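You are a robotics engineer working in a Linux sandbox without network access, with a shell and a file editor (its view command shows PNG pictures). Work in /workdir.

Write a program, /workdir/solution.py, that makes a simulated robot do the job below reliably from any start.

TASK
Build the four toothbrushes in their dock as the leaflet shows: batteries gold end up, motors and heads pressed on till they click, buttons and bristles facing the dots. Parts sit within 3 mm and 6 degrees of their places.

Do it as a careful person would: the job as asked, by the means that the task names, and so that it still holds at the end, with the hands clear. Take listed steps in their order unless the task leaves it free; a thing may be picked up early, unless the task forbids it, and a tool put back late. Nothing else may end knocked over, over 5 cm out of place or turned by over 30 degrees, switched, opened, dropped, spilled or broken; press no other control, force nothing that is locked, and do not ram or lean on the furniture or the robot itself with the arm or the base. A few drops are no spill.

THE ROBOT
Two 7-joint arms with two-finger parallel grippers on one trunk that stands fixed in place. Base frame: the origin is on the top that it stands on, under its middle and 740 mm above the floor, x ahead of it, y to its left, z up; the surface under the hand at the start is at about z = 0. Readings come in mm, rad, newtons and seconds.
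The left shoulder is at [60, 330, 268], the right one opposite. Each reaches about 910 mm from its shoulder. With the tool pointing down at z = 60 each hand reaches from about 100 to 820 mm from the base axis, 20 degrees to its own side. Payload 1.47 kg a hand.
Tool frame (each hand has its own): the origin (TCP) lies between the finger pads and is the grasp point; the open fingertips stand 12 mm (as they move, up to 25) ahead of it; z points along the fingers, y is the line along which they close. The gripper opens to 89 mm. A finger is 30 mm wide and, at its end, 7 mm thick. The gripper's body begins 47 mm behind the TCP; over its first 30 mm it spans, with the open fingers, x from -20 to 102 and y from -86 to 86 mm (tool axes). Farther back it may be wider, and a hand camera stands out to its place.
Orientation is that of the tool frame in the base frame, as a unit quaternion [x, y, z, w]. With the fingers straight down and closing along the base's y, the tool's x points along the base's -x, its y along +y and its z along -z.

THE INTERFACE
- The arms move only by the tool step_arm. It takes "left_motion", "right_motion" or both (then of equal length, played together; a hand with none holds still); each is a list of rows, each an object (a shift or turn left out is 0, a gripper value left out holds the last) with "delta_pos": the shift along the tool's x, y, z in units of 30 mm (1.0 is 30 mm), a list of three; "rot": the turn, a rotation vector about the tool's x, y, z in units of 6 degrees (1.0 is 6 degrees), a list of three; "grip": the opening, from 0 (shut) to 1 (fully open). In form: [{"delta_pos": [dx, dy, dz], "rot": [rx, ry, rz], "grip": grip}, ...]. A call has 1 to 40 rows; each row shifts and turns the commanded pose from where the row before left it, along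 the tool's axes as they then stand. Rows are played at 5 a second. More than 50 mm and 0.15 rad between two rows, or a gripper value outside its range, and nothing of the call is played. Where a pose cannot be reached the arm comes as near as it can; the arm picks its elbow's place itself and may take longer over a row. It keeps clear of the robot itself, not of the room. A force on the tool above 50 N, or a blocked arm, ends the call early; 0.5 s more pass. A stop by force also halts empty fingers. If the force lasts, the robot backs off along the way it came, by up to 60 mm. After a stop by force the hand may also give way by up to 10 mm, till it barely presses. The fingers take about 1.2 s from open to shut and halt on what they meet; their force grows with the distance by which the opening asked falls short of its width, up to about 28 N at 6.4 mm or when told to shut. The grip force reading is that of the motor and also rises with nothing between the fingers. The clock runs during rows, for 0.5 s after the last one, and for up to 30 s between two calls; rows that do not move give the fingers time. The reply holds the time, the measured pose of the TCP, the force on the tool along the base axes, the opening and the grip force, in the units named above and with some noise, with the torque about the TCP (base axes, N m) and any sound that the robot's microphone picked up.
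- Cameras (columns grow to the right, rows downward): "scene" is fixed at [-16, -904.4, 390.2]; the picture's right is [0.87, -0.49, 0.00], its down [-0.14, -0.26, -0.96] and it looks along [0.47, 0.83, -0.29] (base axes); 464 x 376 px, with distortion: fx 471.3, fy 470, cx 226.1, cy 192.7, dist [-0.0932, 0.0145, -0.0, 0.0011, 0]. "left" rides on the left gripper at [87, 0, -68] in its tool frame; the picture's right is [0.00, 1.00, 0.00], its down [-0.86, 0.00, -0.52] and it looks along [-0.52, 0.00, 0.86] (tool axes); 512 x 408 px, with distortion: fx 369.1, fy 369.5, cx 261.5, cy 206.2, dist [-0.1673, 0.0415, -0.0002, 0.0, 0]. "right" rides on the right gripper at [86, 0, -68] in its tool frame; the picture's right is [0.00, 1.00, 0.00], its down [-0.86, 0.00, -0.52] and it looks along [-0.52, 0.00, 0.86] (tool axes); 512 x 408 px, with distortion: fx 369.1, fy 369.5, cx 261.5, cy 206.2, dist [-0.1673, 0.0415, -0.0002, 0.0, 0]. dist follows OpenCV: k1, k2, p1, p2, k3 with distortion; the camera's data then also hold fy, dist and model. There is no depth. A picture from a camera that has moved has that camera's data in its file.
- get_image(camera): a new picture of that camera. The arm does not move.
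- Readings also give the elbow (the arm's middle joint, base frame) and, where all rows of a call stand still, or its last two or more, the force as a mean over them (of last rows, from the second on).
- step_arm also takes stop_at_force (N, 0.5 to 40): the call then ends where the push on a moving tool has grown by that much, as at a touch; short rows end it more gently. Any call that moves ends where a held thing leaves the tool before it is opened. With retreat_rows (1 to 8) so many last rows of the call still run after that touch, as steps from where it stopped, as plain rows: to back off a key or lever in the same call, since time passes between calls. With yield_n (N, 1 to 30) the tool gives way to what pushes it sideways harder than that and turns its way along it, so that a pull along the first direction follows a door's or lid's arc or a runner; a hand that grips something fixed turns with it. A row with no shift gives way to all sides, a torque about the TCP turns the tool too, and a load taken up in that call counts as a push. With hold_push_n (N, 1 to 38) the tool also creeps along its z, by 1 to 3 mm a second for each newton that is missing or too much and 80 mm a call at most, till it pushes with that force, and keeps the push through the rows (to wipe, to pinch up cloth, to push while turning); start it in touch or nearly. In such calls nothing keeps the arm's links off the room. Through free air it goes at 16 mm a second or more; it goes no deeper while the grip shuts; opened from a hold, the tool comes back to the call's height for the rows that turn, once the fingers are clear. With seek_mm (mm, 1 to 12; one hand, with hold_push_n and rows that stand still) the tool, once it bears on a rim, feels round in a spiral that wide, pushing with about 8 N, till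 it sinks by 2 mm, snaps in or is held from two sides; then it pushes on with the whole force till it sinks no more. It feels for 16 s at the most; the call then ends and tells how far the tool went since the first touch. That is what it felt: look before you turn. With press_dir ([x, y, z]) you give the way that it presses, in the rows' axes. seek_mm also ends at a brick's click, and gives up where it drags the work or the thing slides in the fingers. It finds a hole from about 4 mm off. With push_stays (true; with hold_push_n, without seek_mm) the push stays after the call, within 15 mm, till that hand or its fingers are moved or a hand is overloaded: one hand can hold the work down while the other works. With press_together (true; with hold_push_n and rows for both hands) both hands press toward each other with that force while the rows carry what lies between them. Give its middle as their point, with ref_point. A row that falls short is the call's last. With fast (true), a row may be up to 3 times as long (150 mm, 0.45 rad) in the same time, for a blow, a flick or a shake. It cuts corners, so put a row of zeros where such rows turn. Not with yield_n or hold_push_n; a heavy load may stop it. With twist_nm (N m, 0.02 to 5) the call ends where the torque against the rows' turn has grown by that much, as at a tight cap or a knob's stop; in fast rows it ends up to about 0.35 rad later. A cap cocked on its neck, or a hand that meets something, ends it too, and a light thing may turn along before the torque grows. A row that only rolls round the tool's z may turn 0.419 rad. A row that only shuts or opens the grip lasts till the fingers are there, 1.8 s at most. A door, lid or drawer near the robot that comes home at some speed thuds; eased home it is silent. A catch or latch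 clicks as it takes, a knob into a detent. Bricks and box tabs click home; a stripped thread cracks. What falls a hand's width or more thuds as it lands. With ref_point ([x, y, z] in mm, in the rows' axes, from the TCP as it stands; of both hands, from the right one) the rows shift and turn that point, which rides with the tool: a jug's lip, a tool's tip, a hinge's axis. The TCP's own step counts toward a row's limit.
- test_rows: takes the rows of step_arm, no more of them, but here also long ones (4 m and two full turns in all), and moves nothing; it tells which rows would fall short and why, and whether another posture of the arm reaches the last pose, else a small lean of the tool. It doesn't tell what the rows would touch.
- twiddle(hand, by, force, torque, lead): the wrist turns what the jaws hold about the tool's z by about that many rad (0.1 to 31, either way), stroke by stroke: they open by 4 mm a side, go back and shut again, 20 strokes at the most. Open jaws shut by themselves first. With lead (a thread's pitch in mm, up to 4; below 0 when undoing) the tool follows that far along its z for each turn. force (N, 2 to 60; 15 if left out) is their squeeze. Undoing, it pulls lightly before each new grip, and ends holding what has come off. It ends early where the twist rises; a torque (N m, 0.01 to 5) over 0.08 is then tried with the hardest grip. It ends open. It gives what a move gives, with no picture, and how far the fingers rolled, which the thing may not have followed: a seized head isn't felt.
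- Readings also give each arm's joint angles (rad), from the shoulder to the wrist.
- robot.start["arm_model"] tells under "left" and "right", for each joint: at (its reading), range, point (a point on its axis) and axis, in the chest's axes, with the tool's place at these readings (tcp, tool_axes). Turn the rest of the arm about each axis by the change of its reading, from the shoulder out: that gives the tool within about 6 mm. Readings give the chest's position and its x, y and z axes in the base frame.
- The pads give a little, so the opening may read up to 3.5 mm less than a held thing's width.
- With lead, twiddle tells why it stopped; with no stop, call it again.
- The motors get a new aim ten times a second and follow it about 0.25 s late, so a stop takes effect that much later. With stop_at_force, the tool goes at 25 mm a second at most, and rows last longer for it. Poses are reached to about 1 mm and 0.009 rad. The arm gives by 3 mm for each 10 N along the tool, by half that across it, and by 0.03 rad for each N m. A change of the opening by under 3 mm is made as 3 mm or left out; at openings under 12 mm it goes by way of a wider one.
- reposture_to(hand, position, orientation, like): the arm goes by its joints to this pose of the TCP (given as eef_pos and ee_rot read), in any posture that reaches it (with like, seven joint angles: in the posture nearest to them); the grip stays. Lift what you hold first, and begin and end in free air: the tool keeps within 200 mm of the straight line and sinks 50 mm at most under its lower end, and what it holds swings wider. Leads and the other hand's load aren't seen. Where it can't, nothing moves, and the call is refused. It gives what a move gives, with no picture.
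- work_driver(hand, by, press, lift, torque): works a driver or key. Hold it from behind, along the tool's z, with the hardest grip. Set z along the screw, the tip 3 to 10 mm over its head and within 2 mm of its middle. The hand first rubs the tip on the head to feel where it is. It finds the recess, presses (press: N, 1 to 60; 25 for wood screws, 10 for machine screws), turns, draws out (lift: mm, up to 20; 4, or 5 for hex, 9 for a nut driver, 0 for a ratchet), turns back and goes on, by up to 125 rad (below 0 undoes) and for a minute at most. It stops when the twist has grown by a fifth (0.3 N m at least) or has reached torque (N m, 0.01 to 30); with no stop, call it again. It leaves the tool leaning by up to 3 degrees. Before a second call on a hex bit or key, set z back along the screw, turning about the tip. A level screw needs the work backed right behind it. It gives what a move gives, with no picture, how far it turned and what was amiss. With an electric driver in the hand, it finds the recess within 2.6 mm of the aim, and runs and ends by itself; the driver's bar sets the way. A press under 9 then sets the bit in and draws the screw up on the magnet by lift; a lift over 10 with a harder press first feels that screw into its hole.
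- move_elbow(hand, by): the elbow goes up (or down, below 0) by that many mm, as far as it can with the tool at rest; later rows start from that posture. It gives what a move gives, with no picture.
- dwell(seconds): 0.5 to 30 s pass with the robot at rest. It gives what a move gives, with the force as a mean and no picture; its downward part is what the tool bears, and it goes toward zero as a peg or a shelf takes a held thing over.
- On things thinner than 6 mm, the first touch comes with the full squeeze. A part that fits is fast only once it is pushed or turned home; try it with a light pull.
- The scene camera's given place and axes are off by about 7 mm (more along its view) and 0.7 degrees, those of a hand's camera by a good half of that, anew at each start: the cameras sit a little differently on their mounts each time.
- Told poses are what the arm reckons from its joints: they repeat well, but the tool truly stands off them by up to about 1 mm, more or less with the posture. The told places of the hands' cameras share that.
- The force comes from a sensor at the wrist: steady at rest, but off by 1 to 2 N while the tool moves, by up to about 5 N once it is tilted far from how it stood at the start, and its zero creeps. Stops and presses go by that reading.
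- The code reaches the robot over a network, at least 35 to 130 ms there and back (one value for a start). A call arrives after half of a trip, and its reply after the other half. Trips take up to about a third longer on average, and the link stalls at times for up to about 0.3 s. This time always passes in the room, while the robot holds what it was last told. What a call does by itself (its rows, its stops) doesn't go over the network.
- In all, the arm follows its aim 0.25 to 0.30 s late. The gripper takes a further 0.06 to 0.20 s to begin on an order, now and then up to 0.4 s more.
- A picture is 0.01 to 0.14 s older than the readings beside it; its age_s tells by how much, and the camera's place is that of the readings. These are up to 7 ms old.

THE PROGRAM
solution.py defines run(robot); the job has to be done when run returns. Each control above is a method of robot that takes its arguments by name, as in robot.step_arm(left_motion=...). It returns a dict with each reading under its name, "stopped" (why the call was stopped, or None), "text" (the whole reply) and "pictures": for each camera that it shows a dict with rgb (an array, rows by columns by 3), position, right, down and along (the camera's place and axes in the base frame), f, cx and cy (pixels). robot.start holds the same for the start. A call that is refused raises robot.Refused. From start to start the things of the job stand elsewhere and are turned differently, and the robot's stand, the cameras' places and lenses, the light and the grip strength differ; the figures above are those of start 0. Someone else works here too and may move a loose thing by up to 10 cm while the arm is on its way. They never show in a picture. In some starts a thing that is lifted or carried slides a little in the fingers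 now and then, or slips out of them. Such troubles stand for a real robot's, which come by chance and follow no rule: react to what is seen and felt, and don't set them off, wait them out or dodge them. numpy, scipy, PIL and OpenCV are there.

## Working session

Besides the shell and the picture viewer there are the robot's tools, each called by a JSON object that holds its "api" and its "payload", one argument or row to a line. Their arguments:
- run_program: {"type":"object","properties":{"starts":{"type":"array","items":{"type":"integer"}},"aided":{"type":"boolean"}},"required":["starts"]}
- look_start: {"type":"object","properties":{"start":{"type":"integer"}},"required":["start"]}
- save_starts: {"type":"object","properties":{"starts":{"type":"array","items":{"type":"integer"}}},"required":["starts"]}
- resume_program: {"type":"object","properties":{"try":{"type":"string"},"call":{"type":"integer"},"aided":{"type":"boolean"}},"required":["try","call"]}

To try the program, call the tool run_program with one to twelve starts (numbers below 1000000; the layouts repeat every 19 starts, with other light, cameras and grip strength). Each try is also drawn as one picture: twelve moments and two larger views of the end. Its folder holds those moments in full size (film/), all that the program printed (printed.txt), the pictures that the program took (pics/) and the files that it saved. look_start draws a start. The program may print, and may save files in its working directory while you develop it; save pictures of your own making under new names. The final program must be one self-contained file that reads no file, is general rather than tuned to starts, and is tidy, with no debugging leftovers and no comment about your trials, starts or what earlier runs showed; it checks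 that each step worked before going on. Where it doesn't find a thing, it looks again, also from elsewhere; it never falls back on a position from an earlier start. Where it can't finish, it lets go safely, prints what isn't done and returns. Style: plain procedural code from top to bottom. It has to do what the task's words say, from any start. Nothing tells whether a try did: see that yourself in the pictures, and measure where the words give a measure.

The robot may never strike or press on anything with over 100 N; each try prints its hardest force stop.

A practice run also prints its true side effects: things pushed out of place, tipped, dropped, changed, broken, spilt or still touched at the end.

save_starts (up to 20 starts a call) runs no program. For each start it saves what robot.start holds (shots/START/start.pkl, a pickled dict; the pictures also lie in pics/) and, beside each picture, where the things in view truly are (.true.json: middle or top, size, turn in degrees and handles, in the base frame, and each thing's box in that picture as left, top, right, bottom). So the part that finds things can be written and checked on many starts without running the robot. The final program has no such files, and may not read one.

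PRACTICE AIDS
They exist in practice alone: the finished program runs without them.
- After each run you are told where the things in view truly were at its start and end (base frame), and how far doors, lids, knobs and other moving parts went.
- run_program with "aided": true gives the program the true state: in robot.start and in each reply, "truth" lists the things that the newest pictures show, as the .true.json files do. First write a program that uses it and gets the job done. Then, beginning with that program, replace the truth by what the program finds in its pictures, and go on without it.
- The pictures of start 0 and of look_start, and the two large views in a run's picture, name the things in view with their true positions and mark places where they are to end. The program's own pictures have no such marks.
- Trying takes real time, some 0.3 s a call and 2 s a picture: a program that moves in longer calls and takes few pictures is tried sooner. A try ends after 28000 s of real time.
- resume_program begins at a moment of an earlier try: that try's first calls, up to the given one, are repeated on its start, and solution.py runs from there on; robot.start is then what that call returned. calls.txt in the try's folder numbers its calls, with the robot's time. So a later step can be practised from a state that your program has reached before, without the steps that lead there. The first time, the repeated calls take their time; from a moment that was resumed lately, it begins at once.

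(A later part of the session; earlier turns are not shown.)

```bash
cd /workdir; cat src/40_arm.py src/50_look.py
```

```text
# ---------------------------------------------------------------- what is in the way

def surface(p, R, bands):
    """Points on these bands, about 3 mm apart."""
    points = []
    for band in bands:
        rim = band.radius * circle(max(6, round(2 * band.radius)))
        for z in np.linspace(band.low, band.high, round((band.high - band.low) / 3) + 2):
            points.append(rim + [*band.shift, z])
        points += [rim[::2] / 2 + [*band.shift, z] for z in (band.low, band.high)]
    return np.concatenate(points) @ R.T + p


def top_edges(frame, xs, ys):
    along_x, along_y = grid(np.arange(*xs, 3), ys, [0]), grid(xs, np.arange(*ys, 3), [0])
    return np.r_[along_x.reshape(-1, 3), along_y.reshape(-1, 3)] @ frame[1].T + frame[0]


def arm_balls(hand, q):
    """Balls (x, y, z, radius) for each posture: those that fill the upper arm, the elbow and the wrist."""
    p, R, joints, axes = forward(hand, q)
    joints, axes = joints.swapaxes(0, 1), axes.swapaxes(0, 1) * SIDE[hand]
    upper_arm = [joints[1] - side * axes[1] - far * axes[2] for side, far in
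                 ((0, 0), (35, 0), (68, 0), (68, 40), (68, 80), (68, 118), (35, 118), (0, 118), (0, 160), (0, 200), (0, 245))]
    elbow = list(np.linspace(joints[3] + 65 * axes[3], joints[4] + 260 * axes[4], 4)) + [joints[3]]
    elbow += [joints[4] + back * axes[4] for back in (170, 215)]
    wrist = [joints[4] + back * axes[4] + side * axes[5] for back, side in ((125, 0), (100, 40), (50, 45), (0, 45), (0, 0))]
    wrist += [p - R[:, :, 2] * back for back in (175, 210, 245, 270)]
    return [np.insert(np.stack(centres, 1), 3, 46, axis=2) for centres in (upper_arm, elbow, wrist)]


def whole_arm(hand):
    """Balls round this arm as it stands, from the shoulder to the fingers, with room to spare."""
    p, R = pose(hand)
    gripper = np.c_[np.array([[0, 0, -20], [0, 0, -70], [0, 0, -120], EYE]) @ R.T + p, np.full(4, 55)]
    return np.concatenate([balls[0] for balls in arm_balls(hand, joint_angles(hand)[None])] + [gripper]) + [0, 0, 0, 18]


def obstacles(hand, spot=None, but=None):
    """Balls on all that the hand must not touch; they lie closer together round the spot."""
    points = [surface(part['p'], part['R'], SHAPES[part['kind']]) for part in others(but)]
    points += [top_edges(S['dock'], (-50, 34), (-125, 125)), top_edges(S['board'], (-155, 155), (-420, 420))]
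    points += [surface(*S['board'], FIXTURES), surface(0, np.eye(3), FLANGES)]
    sheet = grid([0], np.arange(-LEAFLET_WIDTH / 2 - 6, LEAFLET_WIDTH / 2 + 7, 3), np.arange(0, LEAFLET_HEIGHT + 6, 3))
    sheet[..., 0] = LEAFLET_LEAN * sheet[..., 2] - 2
    points += [sheet.reshape(-1, 3) @ S['leaflet'][1].T + S['leaflet'][0]]
    points += [np.c_[cloth, np.full(len(cloth), z)] for cloth in S['cloths'] for z in (5, 20, 35, 50)]
    points = np.concatenate(points)
    keep = np.arange(len(points)) % 7 == 0
    if spot is not None:
        keep |= np.linalg.norm(points - spot, axis=1) < 70
    foot = [[*band.shift, z, band.radius] for band in FOOT for z in range(0, band.high, 15)]
    return np.concatenate([np.c_[points[keep], np.zeros(keep.sum())], whole_arm(OTHER[hand]), foot, POSTS])


def gripper_boxes(opening):
    """The gripper as boxes in the tool's frame: lower corners, upper corners and the room that each wants."""
    half, tip = opening / 2, fingertip(opening)
    fingers = [((-15, half, tip - 40), (15, half + 7, tip), 0), ((-9, half, tip - 42), (9, half + 13, tip - 10), 0),
               ((-12, half, tip - 60), (12, half + 30, tip - 38), 1), ((-10, 0, -90), (10, 52 + 0.4 * opening, -35), 2)]
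    boxes = fingers + [((a[0], -b[1], a[2]), (b[0], -a[1], b[2]), room) for a, b, room in fingers]
    boxes += [((-22, -51, -80), (34, 51, -47), 2), ((-38, -51, -160), (38, 51, -80), 3),
              ((-58, -18, -122), (-35, 18, -83), 3), ((35, -18, -110), (111, 18, -64), 5)]
    return [np.array(column, float) for column in zip(*boxes)]


def gripper_gap(p, R, boxes, balls):
    """The least distance between the gripper and the balls, up to 30 mm."""
    local = (balls[:, :3] - p) @ R
    near = (np.abs(local - [26, 0, -67]) < balls[:, 3:] + [115, 120, 123]).all(1)
    local = local[near, None]
    distance = np.linalg.norm(np.maximum(np.maximum(boxes[0] - local, local - boxes[1]), 0), axis=2)
    return (distance - balls[near, 3:] - boxes[2]).min(initial=30)


def ground_gap(p, R, boxes):
    """The gripper's least height over table, board and dock, for each of these points."""
    corners = np.array([[np.where(upper, high, low) for upper in itertools.product((0, 1), repeat=3)]
                        for low, high in zip(*boxes[:2])]).reshape(-1, 3)
    X = p[:, None] + corners @ R.T
    return (X[..., 2] - ground(X) - np.repeat(boxes[2], 8)).min(1)


def ball_gap(these, those):
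    return (cdist(these[:, :3], those[:, :3]) - these[:, 3:] - those[:, 3]).min()


def arm_is_clear(hand, q, balls):
    """Whether, in all these postures, the arm keeps clear of the balls and the hand clear of its own upper arm."""
    boxes = gripper_boxes(60)
    return all(ball_gap(np.r_[elbow, wrist], balls) > 8 and ball_gap(wrist, upper_arm) > 20 and gripper_gap(p, R, boxes, upper_arm) > 20
               for p, R, upper_arm, elbow, wrist in zip(*forward(hand, q)[:2], *arm_balls(hand, q)))


# ---------------------------------------------------------------- moving the arms

def call(control, **arguments):
    """Runs one of the robot's controls, keeps its readings and notes a click of the part at work."""
    S['last'] = getattr(S['robot'], control)(**arguments)
    if 'snap' in S['last']['text']:
        S['at_work']['clicked'] = True
    return S['last']


def pose(hand):
    return np.array(S['last'][hand + '_eef_pos']), Rotation.from_quat(S['last'][hand + '_ee_rot']).as_matrix()


def joint_angles(hand):
    return np.array(S['last'][hand + '_joint angles'])


def opening_of(hand):
    return S['last'][hand + '_opening']


def holds(hand):
    return S['held'] is not None and S['held']['hand'] == hand


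def forward(hand, q):
    """For each posture: the tool's pose, and a point and the axis of each joint."""
    model = S['model'][hand]
    R, shift = np.tile(np.eye(3), (len(q), 1, 1)), np.tile(S['chest'], (len(q), 1))
    points, axes = [], []
    for j, (point, axis) in enumerate(zip(model['point'], model['axis'])):
        points.append(R @ point + shift)
        axes.append(R @ axis)
        R = R @ turn(axis, q[:, j] - model['at'][j])
        shift = points[-1] - R @ point
    return R @ model['tcp'] + shift, R @ np.transpose(model['tool_axes']), np.stack(points, 1), np.stack(axes, 1)


def solve(hand, q, p, R, free=1, rounds=12):
    """Moves each posture's free joints till the tool has this pose; gives them and their room to the joints' limits."""
    for _ in range(rounds):
        tool_p, tool_R, points, axes = forward(hand, q)
        error = np.c_[(p - tool_p) / 300, Rotation.from_matrix(R @ tool_R.transpose(0, 2, 1)).as_rotvec()]
        J = np.concatenate([np.cross(axes, tool_p[:, None] - points) / 300, axes], 2).transpose(0, 2, 1) * free
        step = (J.transpose(0, 2, 1) @ np.linalg.solve(J @ J.transpose(0, 2, 1) + np.eye(6) / 1000, error[..., None]))[..., 0]
        q = q + step / np.maximum(1, 2 * np.abs(step).max(1, keepdims=True))
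    low, high = np.transpose(S['model'][hand]['range'])
    q = (q - (low + high) / 2 + np.pi) % (2 * np.pi) - np.pi + (low + high) / 2
    return q, np.where(np.linalg.norm(error, axis=1) < 0.002, np.minimum(q - low, high - q).min(1), -1)


def posture(hand, p, R, balls, back=0):
    """A good posture for the pose shifted by 'back', from which the tool can go on to the pose; or None."""
    model = S['model'][hand]
    wrist = p - 250 * R[:, 2] - model['point'][0] - S['chest']
    bearing = np.radians(heading(wrist)) * model['axis'][0][2]
    q = np.array([[bearing - 0.7 * swivel, -0.2, swivel, 2.1, *bend, 0] for swivel in np.arange(-1.5, 1.6, 0.5)
                  for bend in ((0, 1), (1.5, 1), (-1.5, 1), (0, -1))])
    _, tool_R, _, axes = forward(hand, q)
    q[:, 6] = np.arctan2((np.cross(tool_R[:, :, 0], R[:, 0]) * axes[:, 6]).sum(1), tool_R[:, :, 0] @ R[:, 0])
    lower, room = solve(hand, q, p, R, np.arange(7) != 2, 22)
    upper, upper_room = solve(hand, lower, p + back, R, 1, 6)
    room = np.minimum.reduce([room, upper_room, 2 - np.abs(lower[:, 4]), np.abs(lower[:, 5]), lower[:, 1] + 1.3])
    cost = np.abs(lower[:, 2]) + 0.3 * np.abs(lower[:, 4]) + 5 * np.maximum(0.4 - room, 0)
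    for i in np.argsort(cost):
        if room[i] > 0.08 and arm_is_clear(hand, np.array([lower[i], upper[i]]), balls):
            return upper[i]
    return None


def rows_to(hand, p, R, mm):
    start_p, start_R = pose(hand)
    spin = Rotation.from_matrix(start_R.T @ R).as_rotvec()
    count = int(max(np.linalg.norm(p - start_p) / mm, np.linalg.norm(spin) / 0.14)) + 1
    return [{'delta_pos': ((p - start_p) @ start_R @ turn(spin, np.linalg.norm(spin) * i / count) / count / 30).tolist(),
             'rot': (np.degrees(spin) / count / 6).tolist()} for i in range(count)]


def move(hand, p, R=None, mm=30, **options):
    """Moves the tool in a straight line, so many mm a row; tells whether something stopped it."""
    rows = rows_to(hand, p, pose(hand)[1] if R is None else R, mm)
    for i in range(0, len(rows), 40):
        if call('step_arm', **{hand + '_motion': rows[i:i + 40]}, **options)['stopped']:
            return True
    return False


def in_reach(hand, p, R):
    """Whether the arm can take the tool to this pose in a straight line."""
    return 'every row is in reach' in S['robot'].test_rows(**{hand + '_motion': rows_to(hand, p, R, 30)})['text']


def glide(hand, p, R, **options):
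    """Moves the tool in a straight line, if the arm can follow that; tells whether it got there."""
    if in_reach(hand, p, R):
        move(hand, p, R, **options)
        check_hold()
    return np.linalg.norm(pose(hand)[0] - p) < 8


def lift(hand, mm):
    move(hand, pose(hand)[0] + mm * UP)
    check_hold()


def settle(hand, p, R):
    """Brings the tool as near to a pose as the joints' friction allows."""
    move(hand, p, R, 5, stop_at_force=6)
    for _ in range(4):
        error = p - pose(hand)[0]
        if np.linalg.norm(error[:2]) < 0.3 or np.linalg.norm(error) > 3:
            break
        move(hand, pose(hand)[0] + 0.6 * error)


def set_opening(hand, mm):
    if abs(opening_of(hand) - mm) > 1.5:
        call('step_arm', **{hand + '_motion': [{'grip': min(mm / 89, 1)}]})


def path_is_clear(hand, path, balls):
    boxes = gripper_boxes(opening_of(hand))
    p, R, _, _ = forward(hand, path)
    for i in range(len(path)):
        gap = min(gripper_gap(p[i], R[i], boxes, balls), ground_gap(p[i:i + 1] - CLUTTER * UP, R[i], boxes)[0] + BOARD_TOP)
        if holds(hand):
            load = S['held']['grasp']['in_hand']
            centres = (load[0] + np.linspace(0, 76, 7)[:, None] * load[1][:, 2]) @ R[i].T + p[i]
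            gap = min(gap, ball_gap(np.c_[centres, np.full(7, 12)], balls), centres[:, 2].min() - CLUTTER)
        if gap < 15:
            return False
    return arm_is_clear(hand, path, balls)


def swing(hand, q):
    """Goes to a posture by the joints, in stretches that keep to the path that was checked; tells whether it got there."""
    start = joint_angles(hand)
    for goal in np.linspace(start, q, int(np.abs(q - start)[:6].max() / 0.9) + 2)[1:]:
        points, frames, _, _ = forward(hand, np.linspace(joint_angles(hand), goal, 7)[1:])
        try:
            call('reposture_to', hand=hand, position=points[-1].tolist(), like=goal.tolist(),
                 orientation=Rotation.from_matrix(frames[-1]).as_quat().tolist())
        except S['robot'].Refused:
            if not holds(hand) or not all(glide(hand, p, R) for p, R in zip(points, frames)):
                return False
        check_hold()
        if S['last']['stopped']:
            raise Trouble(f'the {hand} arm was stopped on its way')
    return True


def way_out(p, level):
    """Points from p up to a level; from beside a post they also lead out into the open."""
    points = [p + max(level - p[2], 0) * UP]
    if np.linalg.norm(off_post(p)) < 185:
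        points = [p + max(min(level, 170) - p[2], 0) * UP, points[0] + 200 * unit(off_post(p)) - off_post(p)]
    return [p] + [point for point in points if np.linalg.norm(point - p) > 1]


def travel(hand, p, R, back=0):
    """Goes up, across and down to a pose shifted by 'back', as low as is safe; tells whether it got there."""
    balls = obstacles(hand)
    q, (start_p, start_R) = posture(hand, p, R, balls, back), pose(hand)
    if q is None:
        return False
    for level in range(100, 451, 35):
        going, coming = way_out(start_p, level), way_out(p + back, level)[::-1]
        (first,), _ = solve(hand, joint_angles(hand)[None], going[-1], start_R)
        (last,), room = solve(hand, q[None], coming[0], R)
        if room[0] > 0.03 and path_is_clear(hand, np.linspace(first, last, int(np.abs(last - first).max() * 8) + 8), balls):
            for point in going[1:]:
                move(hand, point)
                check_hold()
            return (swing(hand, last) and np.linalg.norm(pose(hand)[0] - coming[0]) < 8
                    and all(glide(hand, point, R, mm=20, stop_at_force=6) for point in coming[1:]))
    return False


def park(hand):
    """Takes an arm out of the way, to its own side."""
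    p, R = np.array([370., 640 * SIDE[hand], 380]), about_z(90 * SIDE[hand]) @ DOWN
    for _ in range(3):
        if np.linalg.norm(pose(hand)[0] - p) < 10 or travel(hand, p, R):
            return
        start = pose(hand)[0]
        move(hand, start + 50 * UP + 25 * unit((p - start) * [1, 1, 0]), stop_at_force=6)
    raise Trouble(f'the {hand} arm finds no way back')


def reach(hand, p, R, back):
    """Takes the tool to a pose shifted by 'back', and tells whether it can go on from there to the pose."""
    park(OTHER[hand])
    return travel(hand, p, R, back) and in_reach(hand, p, R)


def check_hold():
    """Notices when the held part has left the fingers."""
    part = S['held']
    if part and opening_of(part['hand']) < part['grasp']['width'] - 4:
        part['state'], S['held'] = 'lost', None
        raise Trouble(f'the {name(part)} slipped out of the fingers')


# ---------------------------------------------------------------- looking

def picture(hand):
    call('dwell', seconds=0.5)
    return make_view(S['robot'].get_image(camera=hand)['pictures'][hand], hand, pose(hand), opening_of(hand))


def look_from(hand, eye, target, yaw):
    """A picture with the camera at 'eye' and the target clear of the fingers, or None if the hand can't go there."""
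    along = unit(target - eye)
    across = unit(np.cross(along, np.cross(about_z(yaw)[:, 1], along)))
    R = np.stack([np.cross(across, along), across, along], 1) @ about_y(21)
    p = eye - R @ EYE
    boxes = gripper_boxes(89)
    park(OTHER[hand])
    if gripper_gap(p, R, boxes, obstacles(hand)) < 22 or ground_gap(p[None], R, boxes)[0] < 60 or not travel(hand, p, R):
        return None
    set_opening(hand, 89)
    return picture(hand)


def look_round(hand, target, bearings, distance=200, tilt=33):
    """Pictures of a point from about these sides, by this hand or, where it cannot get there, by the other."""
    hands, views = [one for one in (hand, OTHER[hand]) if not holds(one)], []
    for bearing in bearings:
        for one, farther, aside, twist in itertools.product(hands, (0, 40, 90), (0, 30, -30), (0, 50, -50)):
            eye = target + (distance + farther) * about_z(bearing + aside) @ about_y(tilt) @ UP
            view = look_from(one, eye, target, bearing + aside + twist + 180)
            if view:
                views.append(view)
                break
    return views


def survey_views(hand):
    """Pictures of this hand's half of the table, from slightly other places each time."""
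    views = []
    for y, eye_x, target_x in ((80, -30, -120), (80, 20, 150), (260, 20, 150), (260, -30, -120), (440, -30, -120), (440, 20, 150)):
        station = S['board'][0] + [-32, SIDE[hand] * y, 0] + RANDOM.uniform(-25, 25, 3) * [1, 1, 0]
        yaw = SIDE[hand] * np.clip((SIDE[hand] * station[1] - 180) * 0.12, 0, 45)
        views.append(look_from(hand, station + [eye_x, 0, 400], station + [target_x, 0, 0], yaw))
    return [view for view in views if view]


def find_dock(hand, centre, span):
    """Looks for the dock from high above, round this point."""
    for dx, dy in ((0, 0), (-70, 0), (0, 130), (0, -130), (70, 0)):
        view = look_from(hand, centre + [dx - 40, dy, 420], centre + [dx, dy, 0], 0)
        if view:
            score, dock = match_dock(view, centre + [dx, dy, 0], span, range(-36, 37, 4), [0], 3)
            if score > (0.4 if others() else 0.6):
                shift_dock(*dock)
                return view
    raise Trouble('the dock was not found')


def check_dock(hand):
    """Makes sure that the dock is where it is thought to be."""
    for _ in range(3):
        views = look_round(hand, S['dock'][0], (180,), 270, 25)
        if views and fit_dock(views):
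            return
        find_dock(hand, S['dock'][0], 120)
    raise Trouble('the dock does not show clearly')


def get_bearings():
    """Finds the dock, sets both cameras right by it, and then finds everything else."""
    find_dock('right', S['dock'][0], 170)
    views = []
    for hand in ('left', 'right'):
        side = SIDE[hand]
        S['board'] = (S['dock'][0] + S['dock'][1] @ [32, 0, BOARD_TOP - DOCK_TOP], S['dock'][1])
        close = []
        for higher in (0, 40, 80):
            for x, y, yaw in ((-130, 0, 0), (0, 60, 10), (0, 110, 90), (40, 0, 180), (0, -90, 235)):
                eye = S['dock'][0] + [x, side * y, 225 + higher]
                close.append(look_from(hand, eye, S['dock'][0], side * yaw))
            close.append(look_from(hand, S['dock'][0] + [-30, side * 60, 330], S['dock'][0] + [-60, side * 110, 0], 0))
            close = [view for view in close if view]
            if calibrate(hand, close):
                break
        else:
            raise Trouble(f'the {hand} camera does not show the dock well enough')
        wide = survey_views(hand)
        balance(hand, close + wide)
        views += close + wide
    S['board'] = (S['dock'][0] + S['dock'][1] @ [32, 0, BOARD_TOP - DOCK_TOP], S['dock'][1])
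    S['leaflet'], S['cloths'] = find_leaflet(views), find_cloths(views)
    for hole, colour in enumerate(read_dots(views)):
        for kind, paint in zip(SHAPES, (colour, 'gold', colour, RING_FOR[colour], colour)):
            S['parts'].append({'kind': kind, 'colour': paint, 'hole': hole, 'state': 'lost', 'setbacks': 0, 'clicked': False, 'done': False})
    find_parts(views, S['parts'])


def survey():
    """Looks over the whole table again for all parts that are not yet in the dock."""
    views = survey_views('left') + survey_views('right')
    check_dock('right')
    S['cloths'] = find_cloths(views)
    find_parts(views, [part for part in S['parts'] if part['state'] != 'docked'])
    S['decoys'] = []


def nearer_hand(X):
    return 'left' if X[1] > 0 else 'right'


def find_open_end(handle, views):
    """Makes the handle's z axis run to its open end; one that lies is also looked at from low before each end."""
    if abs(handle['R'][2, 2]) < 0.5:
        ends = heading(handle['R'][:, 2]) + np.array([0, 180])
        views = views + look_round(nearer_hand(middle(handle)), middle(handle), ends, 190, 55)
    other_way = dict(handle)
    turn_over(other_way)
    if bore_shows(handle, views) < bore_shows(other_way, views):
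        turn_over(handle)


def inspect(part):
    """Takes a close look at a loose part and its neighbours; searches for it if it is not where it was."""
    for _ in range(5):
        if part['state'] == 'lost':
            survey()
        if part['state'] == 'lost':
            continue
        spot = middle(part)
        hand, outward = nearer_hand(spot), heading(off_post(spot))
        if np.linalg.norm(off_post(spot)) < 150:
            views = look_round(hand, spot, outward + np.array([0, 50, -50])) + look_round(hand, spot, [outward], 220, 56)
        elif abs(part['R'][2, 2]) < 0.95:
            views = look_round(hand, spot, heading(part['R'][:, 2]) + np.array([0, 180, 90]))
        else:
            views = look_round(hand, spot, (180, 60, -60))
        found = search(part, views, spot, (30, 30)) if views else {'score': 0}
        if found['score'] > CLEAR:
            part.update(found)
            refine(part, views)
            if part['kind'] == 'handle':
                find_open_end(part, views)
            for other in others(part):
                if other['state'] == 'loose' and np.linalg.norm(middle(other) - spot) < 110:
                    found = search(other, views, middle(other), (20, 20))
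                    if found['score'] > CLEAR:
                        other.update(found)
            return
        found = search(part, views, spot, (140, 140)) if views else found
        if found['score'] > CLEAR:
            part.update(found)
        else:
            part['state'] = 'lost'
            S['decoys'].append(spot)
    raise Trouble(f'the {name(part)} was not found')
```

```bash
cd /workdir; cat src/60_plan.py
```

```text
# ---------------------------------------------------------------- choosing grips and places

def grip_lines(part, direct):
    """The lines along which the pads can bear on a part: start, direction, the tool's headings, measures, cost."""
    kind, p, R = part['kind'], part['p'], part['R']
    cornered = not direct and np.linalg.norm(off_post(middle(part))) < 125  # then any hold will do to draw it out
    if abs(R[2, 2]) > 0.99:
        yaws = heading(R[:, 0]) + np.array([0, 180]) if kind == 'head' else np.arange(0, 360, 15)
        return [(p + aside * unit(off_post(p)), R[:, 2], yaws, GRIPS[kind], aside) for aside in ([0, 3] if cornered else [0])]
    yaws = heading(R[:, 2]) + np.array([0, 180])
    if kind == 'head' and abs(R[2, 0]) < 0.6:
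        return [(p + 4.5 * R[:, 0], R[:, 2], yaws, GRIPS[kind]._replace(width=14), 0)]
    lines = [(p, R[:, 2], yaws, GRIPS[kind]._replace(low=0) if cornered else GRIPS[kind], 0)]
    if kind != 'head' and abs(R[2, 2]) < (0.3 if kind == 'ring' else 0.12):
        length, radius = SHAPES[kind][-1].high, SHAPES[kind][0].radius
        by_ends = Grip(length, radius - 5, radius + (10 if kind == 'ring' else 5), 0, 99)
        lines.append((p + R[:, 2] * length / 2 - radius * UP, UP, yaws + 90, by_ends, 0 if kind == 'ring' else 4))
    return lines


def pad_places(start, direction, grip, R, direct):
    """Points for a tool with this orientation at which the pads bear well on the line, and what each costs."""
    axis, tip = direction @ R, fingertip(grip.width)
    offsets = grid(np.arange(-24, 24.1, 2), [0], tip - np.arange(-14, 38, 1)).reshape(-1, 3)
    foot = offsets - axis * (grip.low + grip.high) / 2
    along = np.arange(0.5, grip.high)
    X = foot[:, None] + along[:, None] * axis
    covered = (np.abs(X[..., 0]) < 15) & (X[..., 2] < tip) & (X[..., 2] > tip - 40)
    bearing = covered & (along > grip.low)
    contact = bearing.sum(1)
    under = ((grid([-15, 15], [0], [tip, tip - 40]).reshape(4, 3) - foot[:, None]) @ axis).min(1)
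    off_centre = np.abs((X[..., 0] * bearing).sum(1)) / np.maximum(contact, 1)
    cost = 0.25 * np.maximum(min(20, grip.high - grip.low) - contact, 0) + 0.12 * off_centre
    ok = contact >= min(8, (grip.high - grip.low) / 2)
    if grip.button:
        cost += 2.5 * (covered & (np.abs(along - grip.button) < 4)).any(1)
    if grip.least == 99 and grip.width > 10:
        ok &= (contact >= grip.high - grip.low - 1) & (off_centre < 11)
    if direct:
        ok &= under >= grip.least
        cost += 0.08 * np.abs(under - grip.best)
    else:
        cost += 0.03 * np.abs(X[:, len(along) // 2, 0]) + 0.03 * np.abs(X[:, len(along) // 2, 2] - tip + 10)
    return -foot[ok] @ R.T + start, cost[ok]


def lean_to_stand(in_hand):
    """How far the tool leans when the held part stands upright."""
    return np.degrees(np.arccos(np.clip(-in_hand[1][2, 2], -1, 1)))


def grasps(part, balls, direct):
    """Ways to grip a part that touch nothing else, the best first; if 'direct', only those fit for its place."""
    found = []
    for start, direction, yaws, grip, extra in grip_lines(part, direct):
        pitches = np.arange(-60, 61, 15) if len(yaws) > 2 else np.arange(-60, 61, 7.5)
        for yaw, pitch in itertools.product(yaws, pitches):
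            R = about_z(yaw) @ about_y(pitch) @ DOWN
            lean = lean_to_stand((None, R.T @ part['R']))
            if direct and lean > {'head': 4, 'ring': 46}.get(part['kind'], 61):
                continue
            points, costs = pad_places(start, direction, grip, R, direct)
            costs = costs + extra + (pitch / 30) ** 2 + direct * (lean / 30) ** 2 + abs(wrap(yaw)) / 400
            costs += 3 * (direct and abs(unit(EYE - 10 * UP) @ R.T @ part['R'][:, 2]) > 0.92)  # seen end on, a slide is hard to tell
            choices = []
            for play in (min(16, 89 - grip.width), 9):
                boxes = gripper_boxes(grip.width + play)
                free = np.flatnonzero(ground_gap(points, R, boxes) > 1.2)
                free = free[np.argsort(costs[free])]
                for i in np.r_[free[:2], free[2:300:12]].astype(int):
                    cost = costs[i] + (play == 9) * 0.7
                    if choices and cost > min(choices)[0]:
                        break
                    gap = gripper_gap(points[i], R, boxes, balls)
                    if gap > 1.8:
                        choices.append((cost + 0.5 * max(8 - gap, 0), i, play))
            if choices:
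                cost, i, play = min(choices)
                found.append({'cost': cost, 'p': points[i], 'R': R, 'width': grip.width, 'opening': grip.width + play,
                              'in_hand': ((part['p'] - points[i]) @ R, R.T @ part['R']), 'down': -R[2]})
    return sorted(found, key=lambda grasp: grasp['cost'] + RANDOM.uniform(0, 0.8 * part['setbacks']))


def can_take(hand, grasp, balls):
    """Whether this hand can come in to a grip: from above or, beside a post, from as steeply as that allows."""
    p, R, boxes = grasp['p'], grasp['R'], gripper_boxes(grasp['opening'])
    outward = np.cross(R[:, 1], UP)
    outward *= np.sign(outward @ off_post(p))
    slants = np.radians((0, 25, 50, 75) if np.linalg.norm(off_post(p)) < 140 else [0])
    backs = [HOVER * (np.cos(slant) * UP + np.sin(slant) * outward) for slant in slants]
    gaps = [min(gripper_gap(p + share * back, R, boxes, balls) for share in (0.25, 0.5, 0.75, 1)) for back in backs]
    grasp['back'] = backs[np.minimum(gaps, 10).argmax()]
    return max(gaps) > 0 and posture(hand, p, R, balls, grasp['back']) is not None


def levelled(up):
    """The tool's orientation, at heading 0, at which this direction of the tool's frame points up."""
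    return DOWN @ Rotation.align_vectors([-UP], [up])[0].as_matrix()


def lowest_height(part, grasp):
    """How far down the held part's lower end can go in its place before the fingers meet something."""
    place, tip = PLACES[part['kind']], fingertip(grasp['width'])
    under = ((grid([-15, 15], [0], [tip]).reshape(2, 3) - grasp['in_hand'][0]) @ grasp['in_hand'][1][:, 2]).min()
    return max(place.seat, place.shoulder + (0.3 if part['kind'] == 'ring' else 2) - under)


def dock_poses(hand, part, grasp, balls):
    """Poses of the tool that hold the part in its place and can be reached, the best first."""
    foot, turned = grasp['in_hand']
    level, front = levelled(turned[:, 2]), heading(-S['dock'][1][:, 0])
    yaws = [front - heading(level @ turned[:, 0])] if part['kind'] == 'head' else front + np.arange(0, 360, 15)
    boxes, choices = gripper_boxes(grasp['width'] + 10), []
    for yaw in yaws:
        R = about_z(yaw) @ level
        p = place_of(part, lowest_height(part, grasp)) - R @ foot
        gap = gripper_gap(p + 6 * UP, R, boxes, balls)
        if gap > 2 and ground_gap(p[None], R, boxes)[0] > 0:
            choices.append((abs(wrap(yaw)) / 60 + 0.5 * max(6 - gap, 0), p, R))
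    for _, p, R in sorted(choices, key=lambda choice: choice[0]):
        if posture(hand, p, R, balls, 60 * UP) is not None:
            yield p, R


def free_spots(hand, balls):
    """Level spots on this hand's side with room all round, the best first."""
    spots = plan_grid(S['board'][0] + [-60, 0, 0], (220, 480), 0, 20).reshape(-1, 3)
    spots[:, 2] = ground(spots)
    spots = spots[(spots[:, 2] < DOCK_TOP) & (spots[:, 1] * SIDE[hand] > -120) & may_hold_part(spots[None])[0]]
    room = (cdist(spots[:, :2], balls[:, :2]) - balls[:, 3])[:, balls[:, 2] < 200].min(1)
    cost = -np.minimum(room, 70) + np.linalg.norm(spots - [380, 150 * SIDE[hand], 0], axis=1) / 20
    chosen = []
    for i in np.argsort(cost):
        if len(chosen) < 4 and room[i] > 25 and all(np.linalg.norm(spots[i] - spot) > 70 for spot in chosen):
            chosen.append(spots[i])
    return chosen


def rest_poses(hand, part, grasp, balls):
    """Poses of the tool for setting the held part down in the open: standing if the grip allows it, else lying."""
    kind, (foot, turned) = part['kind'], grasp['in_hand']
    axis, lean = turned[:, 2], lean_to_stand(grasp['in_hand'])
    if kind == 'ring':
        axis, lean = (axis, lean) if lean < 90 else (-axis, 180 - lean)
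        up = turn(np.cross(-UP, axis + [1e-6, 0, 0]), np.radians(min(lean, 38))) @ -UP
    else:
        up = axis if lean < 61 else unit(axis * axis[2] - UP + [1e-6, 0, 0])
    if up[2] > -0.48:
        return
    rise = abs(axis @ up)
    height = rise * BODY[kind] / 2 + np.sqrt(max(1 - rise ** 2, 0)) * SHAPES[kind][0].radius
    boxes = gripper_boxes(grasp['width'] + 10)
    for spot, yaw in itertools.product(free_spots(hand, balls), (0, 180, 90, -90, 45, -45, 135, -135)):
        R = about_z(yaw) @ levelled(up)
        p = spot + height * UP - R @ (foot + turned[:, 2] * BODY[kind] / 2)
        drop = max(1 - ground_gap(p[None], R, boxes)[0], 0)
        p = p + drop * UP
        body = surface(p + R @ foot, R @ turned, SHAPES[kind])[::9]
        if (drop < (12 if kind == 'ring' else 2 if rise > 0.9 else 6) and gripper_gap(p, R, boxes, balls) > 6
                and ball_gap(np.c_[body, np.zeros(len(body))], balls) > 15 and posture(hand, p, R, balls, HOVER * UP) is not None):
            yield p, R


def ways_to_take(part, aims):
    """Hands and grips for a part, a few for each aim: True is to put it in its place, False to set it down."""
    first = nearer_hand(middle(part))
    for direct, hand in itertools.product(aims, (first, OTHER[first])):
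        if np.linalg.norm(middle(part)[:2] - S['model'][hand]['point'][0][:2]) > 800:
            continue
        park(OTHER[hand])
        balls = obstacles(hand, middle(part))
        around = obstacles(hand, place_of(part, PLACES[part['kind']].rim), part)
        ways = grasps(part, balls, direct)
        if direct:
            ways = [grasp for grasp in ways if grasp['cost'] < 10.5]
        else:
            ways.sort(key=lambda grasp: lean_to_stand(grasp['in_hand']) > 61 and part['kind'] != 'ring')
        good = (grasp for grasp in ways[:80] if can_take(hand, grasp, balls)
                and next((dock_poses if direct else rest_poses)(hand, part, grasp, around), None))
        for grasp in itertools.islice(good, 8):
            yield hand, grasp, direct


def suits_next_grip(part, p, R):
    """Whether the part, set down from this pose of the tool, could then be gripped so as to stand it up."""
    foot, turned = part['grasp']['in_hand']
    rested = {**part, 'p': p + R @ foot, 'R': R @ turned}
    if part['kind'] == 'ring' or rested['R'][2, 2] > 0.9:
        return True
    balls = obstacles(part['hand'], middle(rested))
    return any(can_take(part['hand'], grasp, balls)
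               for grasp in grasps(rested, balls, False) if grasp['cost'] < 8 and lean_to_stand(grasp['in_hand']) < 50)
```

```bash
cd /workdir; cat src/70_steps.py src/90_run.py
```

```text
# ---------------------------------------------------------------- handling the parts

def close_on(hand, width):
    """Shuts the fingers and tells whether they hold something that wide."""
    call('step_arm', **{hand + '_motion': [{'grip': 0}]})
    return -3.5 < opening_of(hand) - width < 2.5


def let_go(part, state):
    """Opens the fingers a little, notes where the part is left, and lifts the hand clear of it."""
    (p, R), (foot, turned) = pose(part['hand']), part['grasp']['in_hand']
    part.update(p=p + R @ foot, R=R @ turned, state=state)
    S['held'] = None
    set_opening(part['hand'], part['grasp']['width'] + 10)
    move(part['hand'], p + 45 * UP, mm=10)


def pick(part, aims=(True, False)):
    """Takes a loose part, and tells whether the grip is fit for putting it in its place."""
    for hand, grasp, direct in ways_to_take(part, aims):
        set_opening(hand, grasp['opening'])
        if reach(hand, grasp['p'], grasp['R'], grasp['back']):
            break
    else:
        part['hemmed_in'] = True
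        raise Trouble(f'there is no way to grip the {name(part)}')

    views = [picture(hand)]
    before = dict(part)
    refine(part, views, 1)
    if shows(part, views) < min(FAINT, 0.5 * part['score']):
        raise Trouble(f'the {name(part)} is not where it was')
    axis = 2 if abs(part['R'][2, 2]) < 0.9 else 0
    swivel = about_z(wrap(heading(part['R'][:, axis]) - heading(before['R'][:, axis])) * (axis == 2 or part['kind'] == 'head'))
    p, R = middle(part) + swivel @ (grasp['p'] - middle(before)), swivel @ grasp['R']
    p[2] = grasp['p'][2]

    settle(hand, p + grasp['back'] / 2, R)
    move(hand, p, R, 3, stop_at_force=5)
    if (pose(hand)[0] - p) @ unit(grasp['back']) > 2.5 or not close_on(hand, grasp['width']):
        set_opening(hand, grasp['opening'])
        move(hand, p + grasp['back'])
        raise Trouble(f'the fingers missed the {name(part)}')

    foot, turned = grasp['in_hand']
    if part['kind'] == 'head':
        front = turned[:, 0] @ np.array([[0, 1, 0], np.cross([0, 1, 0], turned[:, 2])]).T
        turned = turned @ about_z(np.round(heading(front) / 90) * 90 - heading(front)).T
    grasp.update(p=p, R=R, in_hand=(foot + (p - pose(hand)[0])[2] * R[2], turned))
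    part.update(state='held', grasp=grasp, hand=hand, carried=False)
    S['held'] = part
    move(hand, p + grasp['back'], mm=12)
    check_hold()
    return direct


def set_down(part):
    """Sets the held part down in the open, from where it can be taken with a better grip, or else where it was."""
    hand, grasp = part['hand'], part['grasp']
    view = picture(hand)
    check_hold()
    fit_held(part, view)
    poses = itertools.islice(rest_poses(hand, part, grasp, obstacles(hand)), 16)
    for p, R in itertools.chain((rest for rest in poses if suits_next_grip(part, *rest)), [(grasp['p'], grasp['R'])]):
        if reach(hand, p, R, HOVER * UP):
            break
    else:
        p, R = pose(hand)[0] * [1, 1, 0], pose(hand)[1]
    move(hand, p - UP, R, 3, stop_at_force=4)
    check_hold()
    let_go(part, 'loose')


def make_room(part):
    """Takes the nearest loose neighbour of a part elsewhere."""
    near = [other for other in others(part) if other['state'] == 'loose' and not other.get('moved_aside')]
    other = min(near, key=lambda other: np.linalg.norm(middle(other) - middle(part)), default=None)
    if other and np.linalg.norm(middle(other) - middle(part)) < 100:
        other['moved_aside'] = True
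        inspect(other)
        pick(other, (False,))
        set_down(other)


def carry_to_place(part):
    """Brings the held part over its place, and gives a picture from there."""
    hand, place, grasp = part['hand'], PLACES[part['kind']], part['grasp']
    poses = itertools.islice(dock_poses(hand, part, grasp, obstacles(hand, place_of(part, place.rim))), 6)
    if not any(reach(hand, p, R, (place.top + 36 - lowest_height(part, grasp)) * UP) for p, R in poses):
        raise Trouble(f'the {name(part)} cannot be brought to its place')
    part['carried'] = True
    return look_at_held(part)


def look_at_held(part):
    view = picture(part['hand'])
    check_hold()
    fit_held(part, view)
    return view


def line_up(part, view, height):
    """Brings the held part's lower end upright to this height over its target, and gives that target."""
    target, _ = fit_target(part, view)
    foot, turned = part['grasp']['seen']
    R = Rotation.align_vectors([UP], [part['R'][:, 2]])[0].as_matrix() @ view['tool'][1]
    if part['kind'] == 'head':
        R = about_z(heading(-S['dock'][1][:, 0]) - heading(R @ turned[:, 0])) @ R
    settle(part['hand'], target + height * UP - R @ foot, R)
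    return target


def insert(part):
    """Carries the held part to its place and lowers it in, feeling round for the opening if it meets the rim."""
    hand, place, grasp = part['hand'], PLACES[part['kind']], part['grasp']
    view = carry_to_place(part)
    if not fit_dock([view]) and not fit_target(part, view)[1]:
        check_dock(OTHER[hand])
        view = carry_to_place(part)
    line_up(part, view, place.top + 12)
    target = line_up(part, look_at_held(part), place.rim + 3)

    # The camera tells least about the direction in which it looks, so the opening is sought mostly along that.
    R = pose(hand)[1]
    spots = grid(np.arange(-5, 5.1, 0.25), np.arange(-3, 3.1, 0.25), [0]).reshape(-1, 3)
    chance = (1 + ((spots / [1.8, 1, 1]) ** 2).sum(1)) ** -2.5
    spots = spots @ about_z(heading(R[:, 0])).T + target - R @ grasp['seen'][0] * [1, 1, 0]
    near = np.exp(-(cdist(spots, spots) / 0.7) ** 4)

    def depth():
        return place.rim - (pose(hand)[0] + R @ grasp['in_hand'][0])[2]

    for attempt in range(28):
        move(hand, pose(hand)[0] - (place.rim - depth() - lowest_height(part, grasp) + 0.5) * UP, mm=1.5, stop_at_force=4)
        check_hold()
        if depth() < 4.5 and (attempt % 5 == 0 or depth() < -2):
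            look_at_held(part)
        if depth() >= 4.5:
            return
        p = pose(hand)[0] * [1, 1, 0]
        chance *= 1 - 0.85 * near[np.linalg.norm(spots - p, axis=1).argmin()]
        lift(hand, max(depth(), 0) + 2.5)
        move(hand, pose(hand)[0] + spots[(near @ chance).argmax()] - p, stop_at_force=4)
    lift(hand, place.top + 25 - place.rim)
    raise Trouble(f'the {name(part)} would not go in')


def press_home(part):
    """Presses the gripped part down, harder each time, till it clicks."""
    for force in (18, 24, 30):
        if not part['clicked']:
            call('step_arm', **{part['hand'] + '_motion': [{'delta_pos': [0, 0, 0]}] * 6}, hold_push_n=force)


def is_seated(part):
    """Looks whether a part sits in its place, from a second side if the first leaves a doubt."""
    spot = place_of(part, PLACES[part['kind']].top)
    for bearing in (180, 0):
        for view in look_round(part['hand'], spot, (bearing,), 200, 45 if bearing else 25):
            fit_dock([view])
            if fit_seated(part, view):
                if part['kind'] == 'handle' and bore_shows(part, [view]) < 0:
                    turn_over(part)
                return True
    return False


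def bring(part):
    """Brings a part from wherever it lies into its place."""
    if part.pop('hemmed_in', False) and part['setbacks'] > 1:
        make_room(part)
    for _ in range(4):
        inspect(part)
        if pick(part):
            break
        set_down(part)
    else:
        raise Trouble(f'the {name(part)} could not be set down for a better grip')
    insert(part)
    if part['kind'] == 'head':
        press_home(part)
    let_go(part, 'docked')
    if not is_seated(part):
        part['state'] = 'lost'
        raise Trouble(f'the {name(part)} does not sit in its place')
    if tilt_of(part) > 90:
        part['state'] = 'loose'
        pick(part, (False,))
        raise Trouble(f'the {name(part)} was put in upside down')


# ---------------------------------------------------------------- turning and pressing in the dock

def reach_round(part, height):
    """Lowers the open fingers to this height on a part in the dock, with the camera before it; gives the tool's pose."""
    p, R = part['p'] + (height + fingertip(GRIPS[part['kind']].width)) * UP, S['dock'][1] @ DOWN
    for hand in (part['hand'], OTHER[part['hand']]):
        set_opening(hand, GRIPS[part['kind']].width + 10)
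        if reach(hand, p, R, HOVER * UP):
            part['hand'] = hand
            settle(hand, p + 20 * UP, R)
            settle(hand, p, R)
            return p, R
    raise Trouble(f'the {name(part)} cannot be reached in the dock')


def turn_hand(hand, degrees):
    """Turns the upright tool on the spot."""
    rows = int(abs(degrees) / 15) + 1
    call('step_arm', **{hand + '_motion': [{'rot': [0, 0, float(-degrees / rows / 6)]}] * rows})


def off_the_dot(bearing):
    return wrap(heading(-S['dock'][1][:, 0]) - bearing)


def click_motor(motor):
    """Turns the motor on its handle till the button faces the dot, and presses it home."""
    p, R = reach_round(motor, 30)
    hand = motor['hand']
    for attempt in range(12):
        bearing = button_bearing(motor, picture(hand))
        error = 100 * SIDE[hand] if bearing is None else off_the_dot(bearing)
        motor['done'] = motor['clicked'] and abs(error) < 2 + attempt / 6
        if motor['done']:
            break
        if error * SIDE[hand] < -15:
            turn_hand(hand, -error)
        if not close_on(hand, 25):
            break
        turn_hand(hand, error)
        if abs(error) < 15:
            press_home(motor)
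        set_opening(hand, 35)
        settle(hand, p, R)
    set_opening(hand, 35)
    lift(hand, HOVER)


def click_head(head, degrees=0):
    """Grips a head on its motor, presses it home and turns it, with the whole brush, by so much."""
    reach_round(head, 48)
    hand = head['hand']
    turn_hand(hand, -degrees)
    if close_on(hand, GRIPS['head'].width):
        press_home(head)
        turn_hand(hand, degrees)
    set_opening(hand, GRIPS['head'].width + 10)
    lift(hand, HOVER)


def face_the_dot(head):
    """Checks that a brush's bristles and button face the dot, turns it if they don't, and tells whether they do."""
    motor = part_below(part_below(head))
    for _ in range(3):
        front = look_round(head['hand'], place_of(head, 165), (180,), 200, 45)
        refine(head, look_round(head['hand'], place_of(head, 180), (180,), 170, 15))
        bearings = [heading(head['R'][:, 0])] + [button_bearing(motor, view) for view in front]
        errors = np.array([off_the_dot(bearing) for bearing in bearings if bearing is not None])
        S['note']('facing', name(head), errors)
        if np.abs(errors).max() < 4.5 or abs(errors.mean()) < 2:
            break
        click_head(head, errors.mean())
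    return np.abs(errors).max() < 6


def install(part):
    """Does what is left to do for one part."""
    S['at_work'] = part
    if part['state'] != 'docked':
        bring(part)
    if part['kind'] == 'motor':
        click_motor(part)
    elif part['kind'] == 'head':
        if not part['clicked']:
            click_head(part)
        part['done'] = part['clicked'] and face_the_dot(part)
    else:
        part['done'] = True
    if not part['done']:
        if not is_seated(part):
            part['state'] = 'lost'
        raise Trouble(f'the {name(part)} is not yet clicked on facing its dot')


def recover(part):
    """After a setback: empties the hand, and finds out where a part that was lost has gone."""
    if S['held']:
        set_down(S['held'])
    if part['state'] == 'lost' and part.get('carried') and is_seated(part):
        part['state'] = 'docked'
    if any(other['state'] == 'lost' for other in S['parts']):
        survey()


# ---------------------------------------------------------------- the job

def attempt(step, *arguments):
    """Runs a step; if it fails, prints why. Tells whether it worked."""
    try:
        step(*arguments)
        return True
    except (Trouble, S['robot'].Refused) as trouble:
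        print(f'Setback: {trouble}')
        return False


def run(robot):
    S.update(robot=robot, last=robot.start, model=robot.start['arm_model'], chest=np.array(robot.start['chest position']),
             mount={hand: np.zeros(6) for hand in SIDE}, white={}, parts=[], cloths=[], decoys=[], held=None, at_work={})
    # Till they are found, the hands keep clear of these as if they stood in the middle of the work space.
    S.update(dock=(np.array([310., 0, DOCK_TOP]), np.eye(3)), board=(np.array([340., 0, BOARD_TOP]), np.eye(3)),
             leaflet=(np.array([490., 0, 0]), np.eye(3)))
    if not any(attempt(get_bearings) for _ in range(3)):
        print('Not done: none of the toothbrushes is built.')
        return

    for kind in SHAPES:
        waiting = [part for part in S['parts'] if part['kind'] == kind
                   and (kind == 'handle' or part_below(part)['state'] == 'docked')]
        while waiting:
            part = waiting.pop(0)
            if not attempt(install, part):
                part['setbacks'] += 1
                any(attempt(recover, part) for _ in range(3))
                if part['setbacks'] < 7:
                    waiting.append(part)

    for hand in SIDE:
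        attempt(park, hand)
    left = [f"{name(part)} of brush {part['hole'] + 1}" for part in S['parts'] if not part['done']]
    print('Not done: ' + ', '.join(left) if left else 'All four toothbrushes are built.')
```

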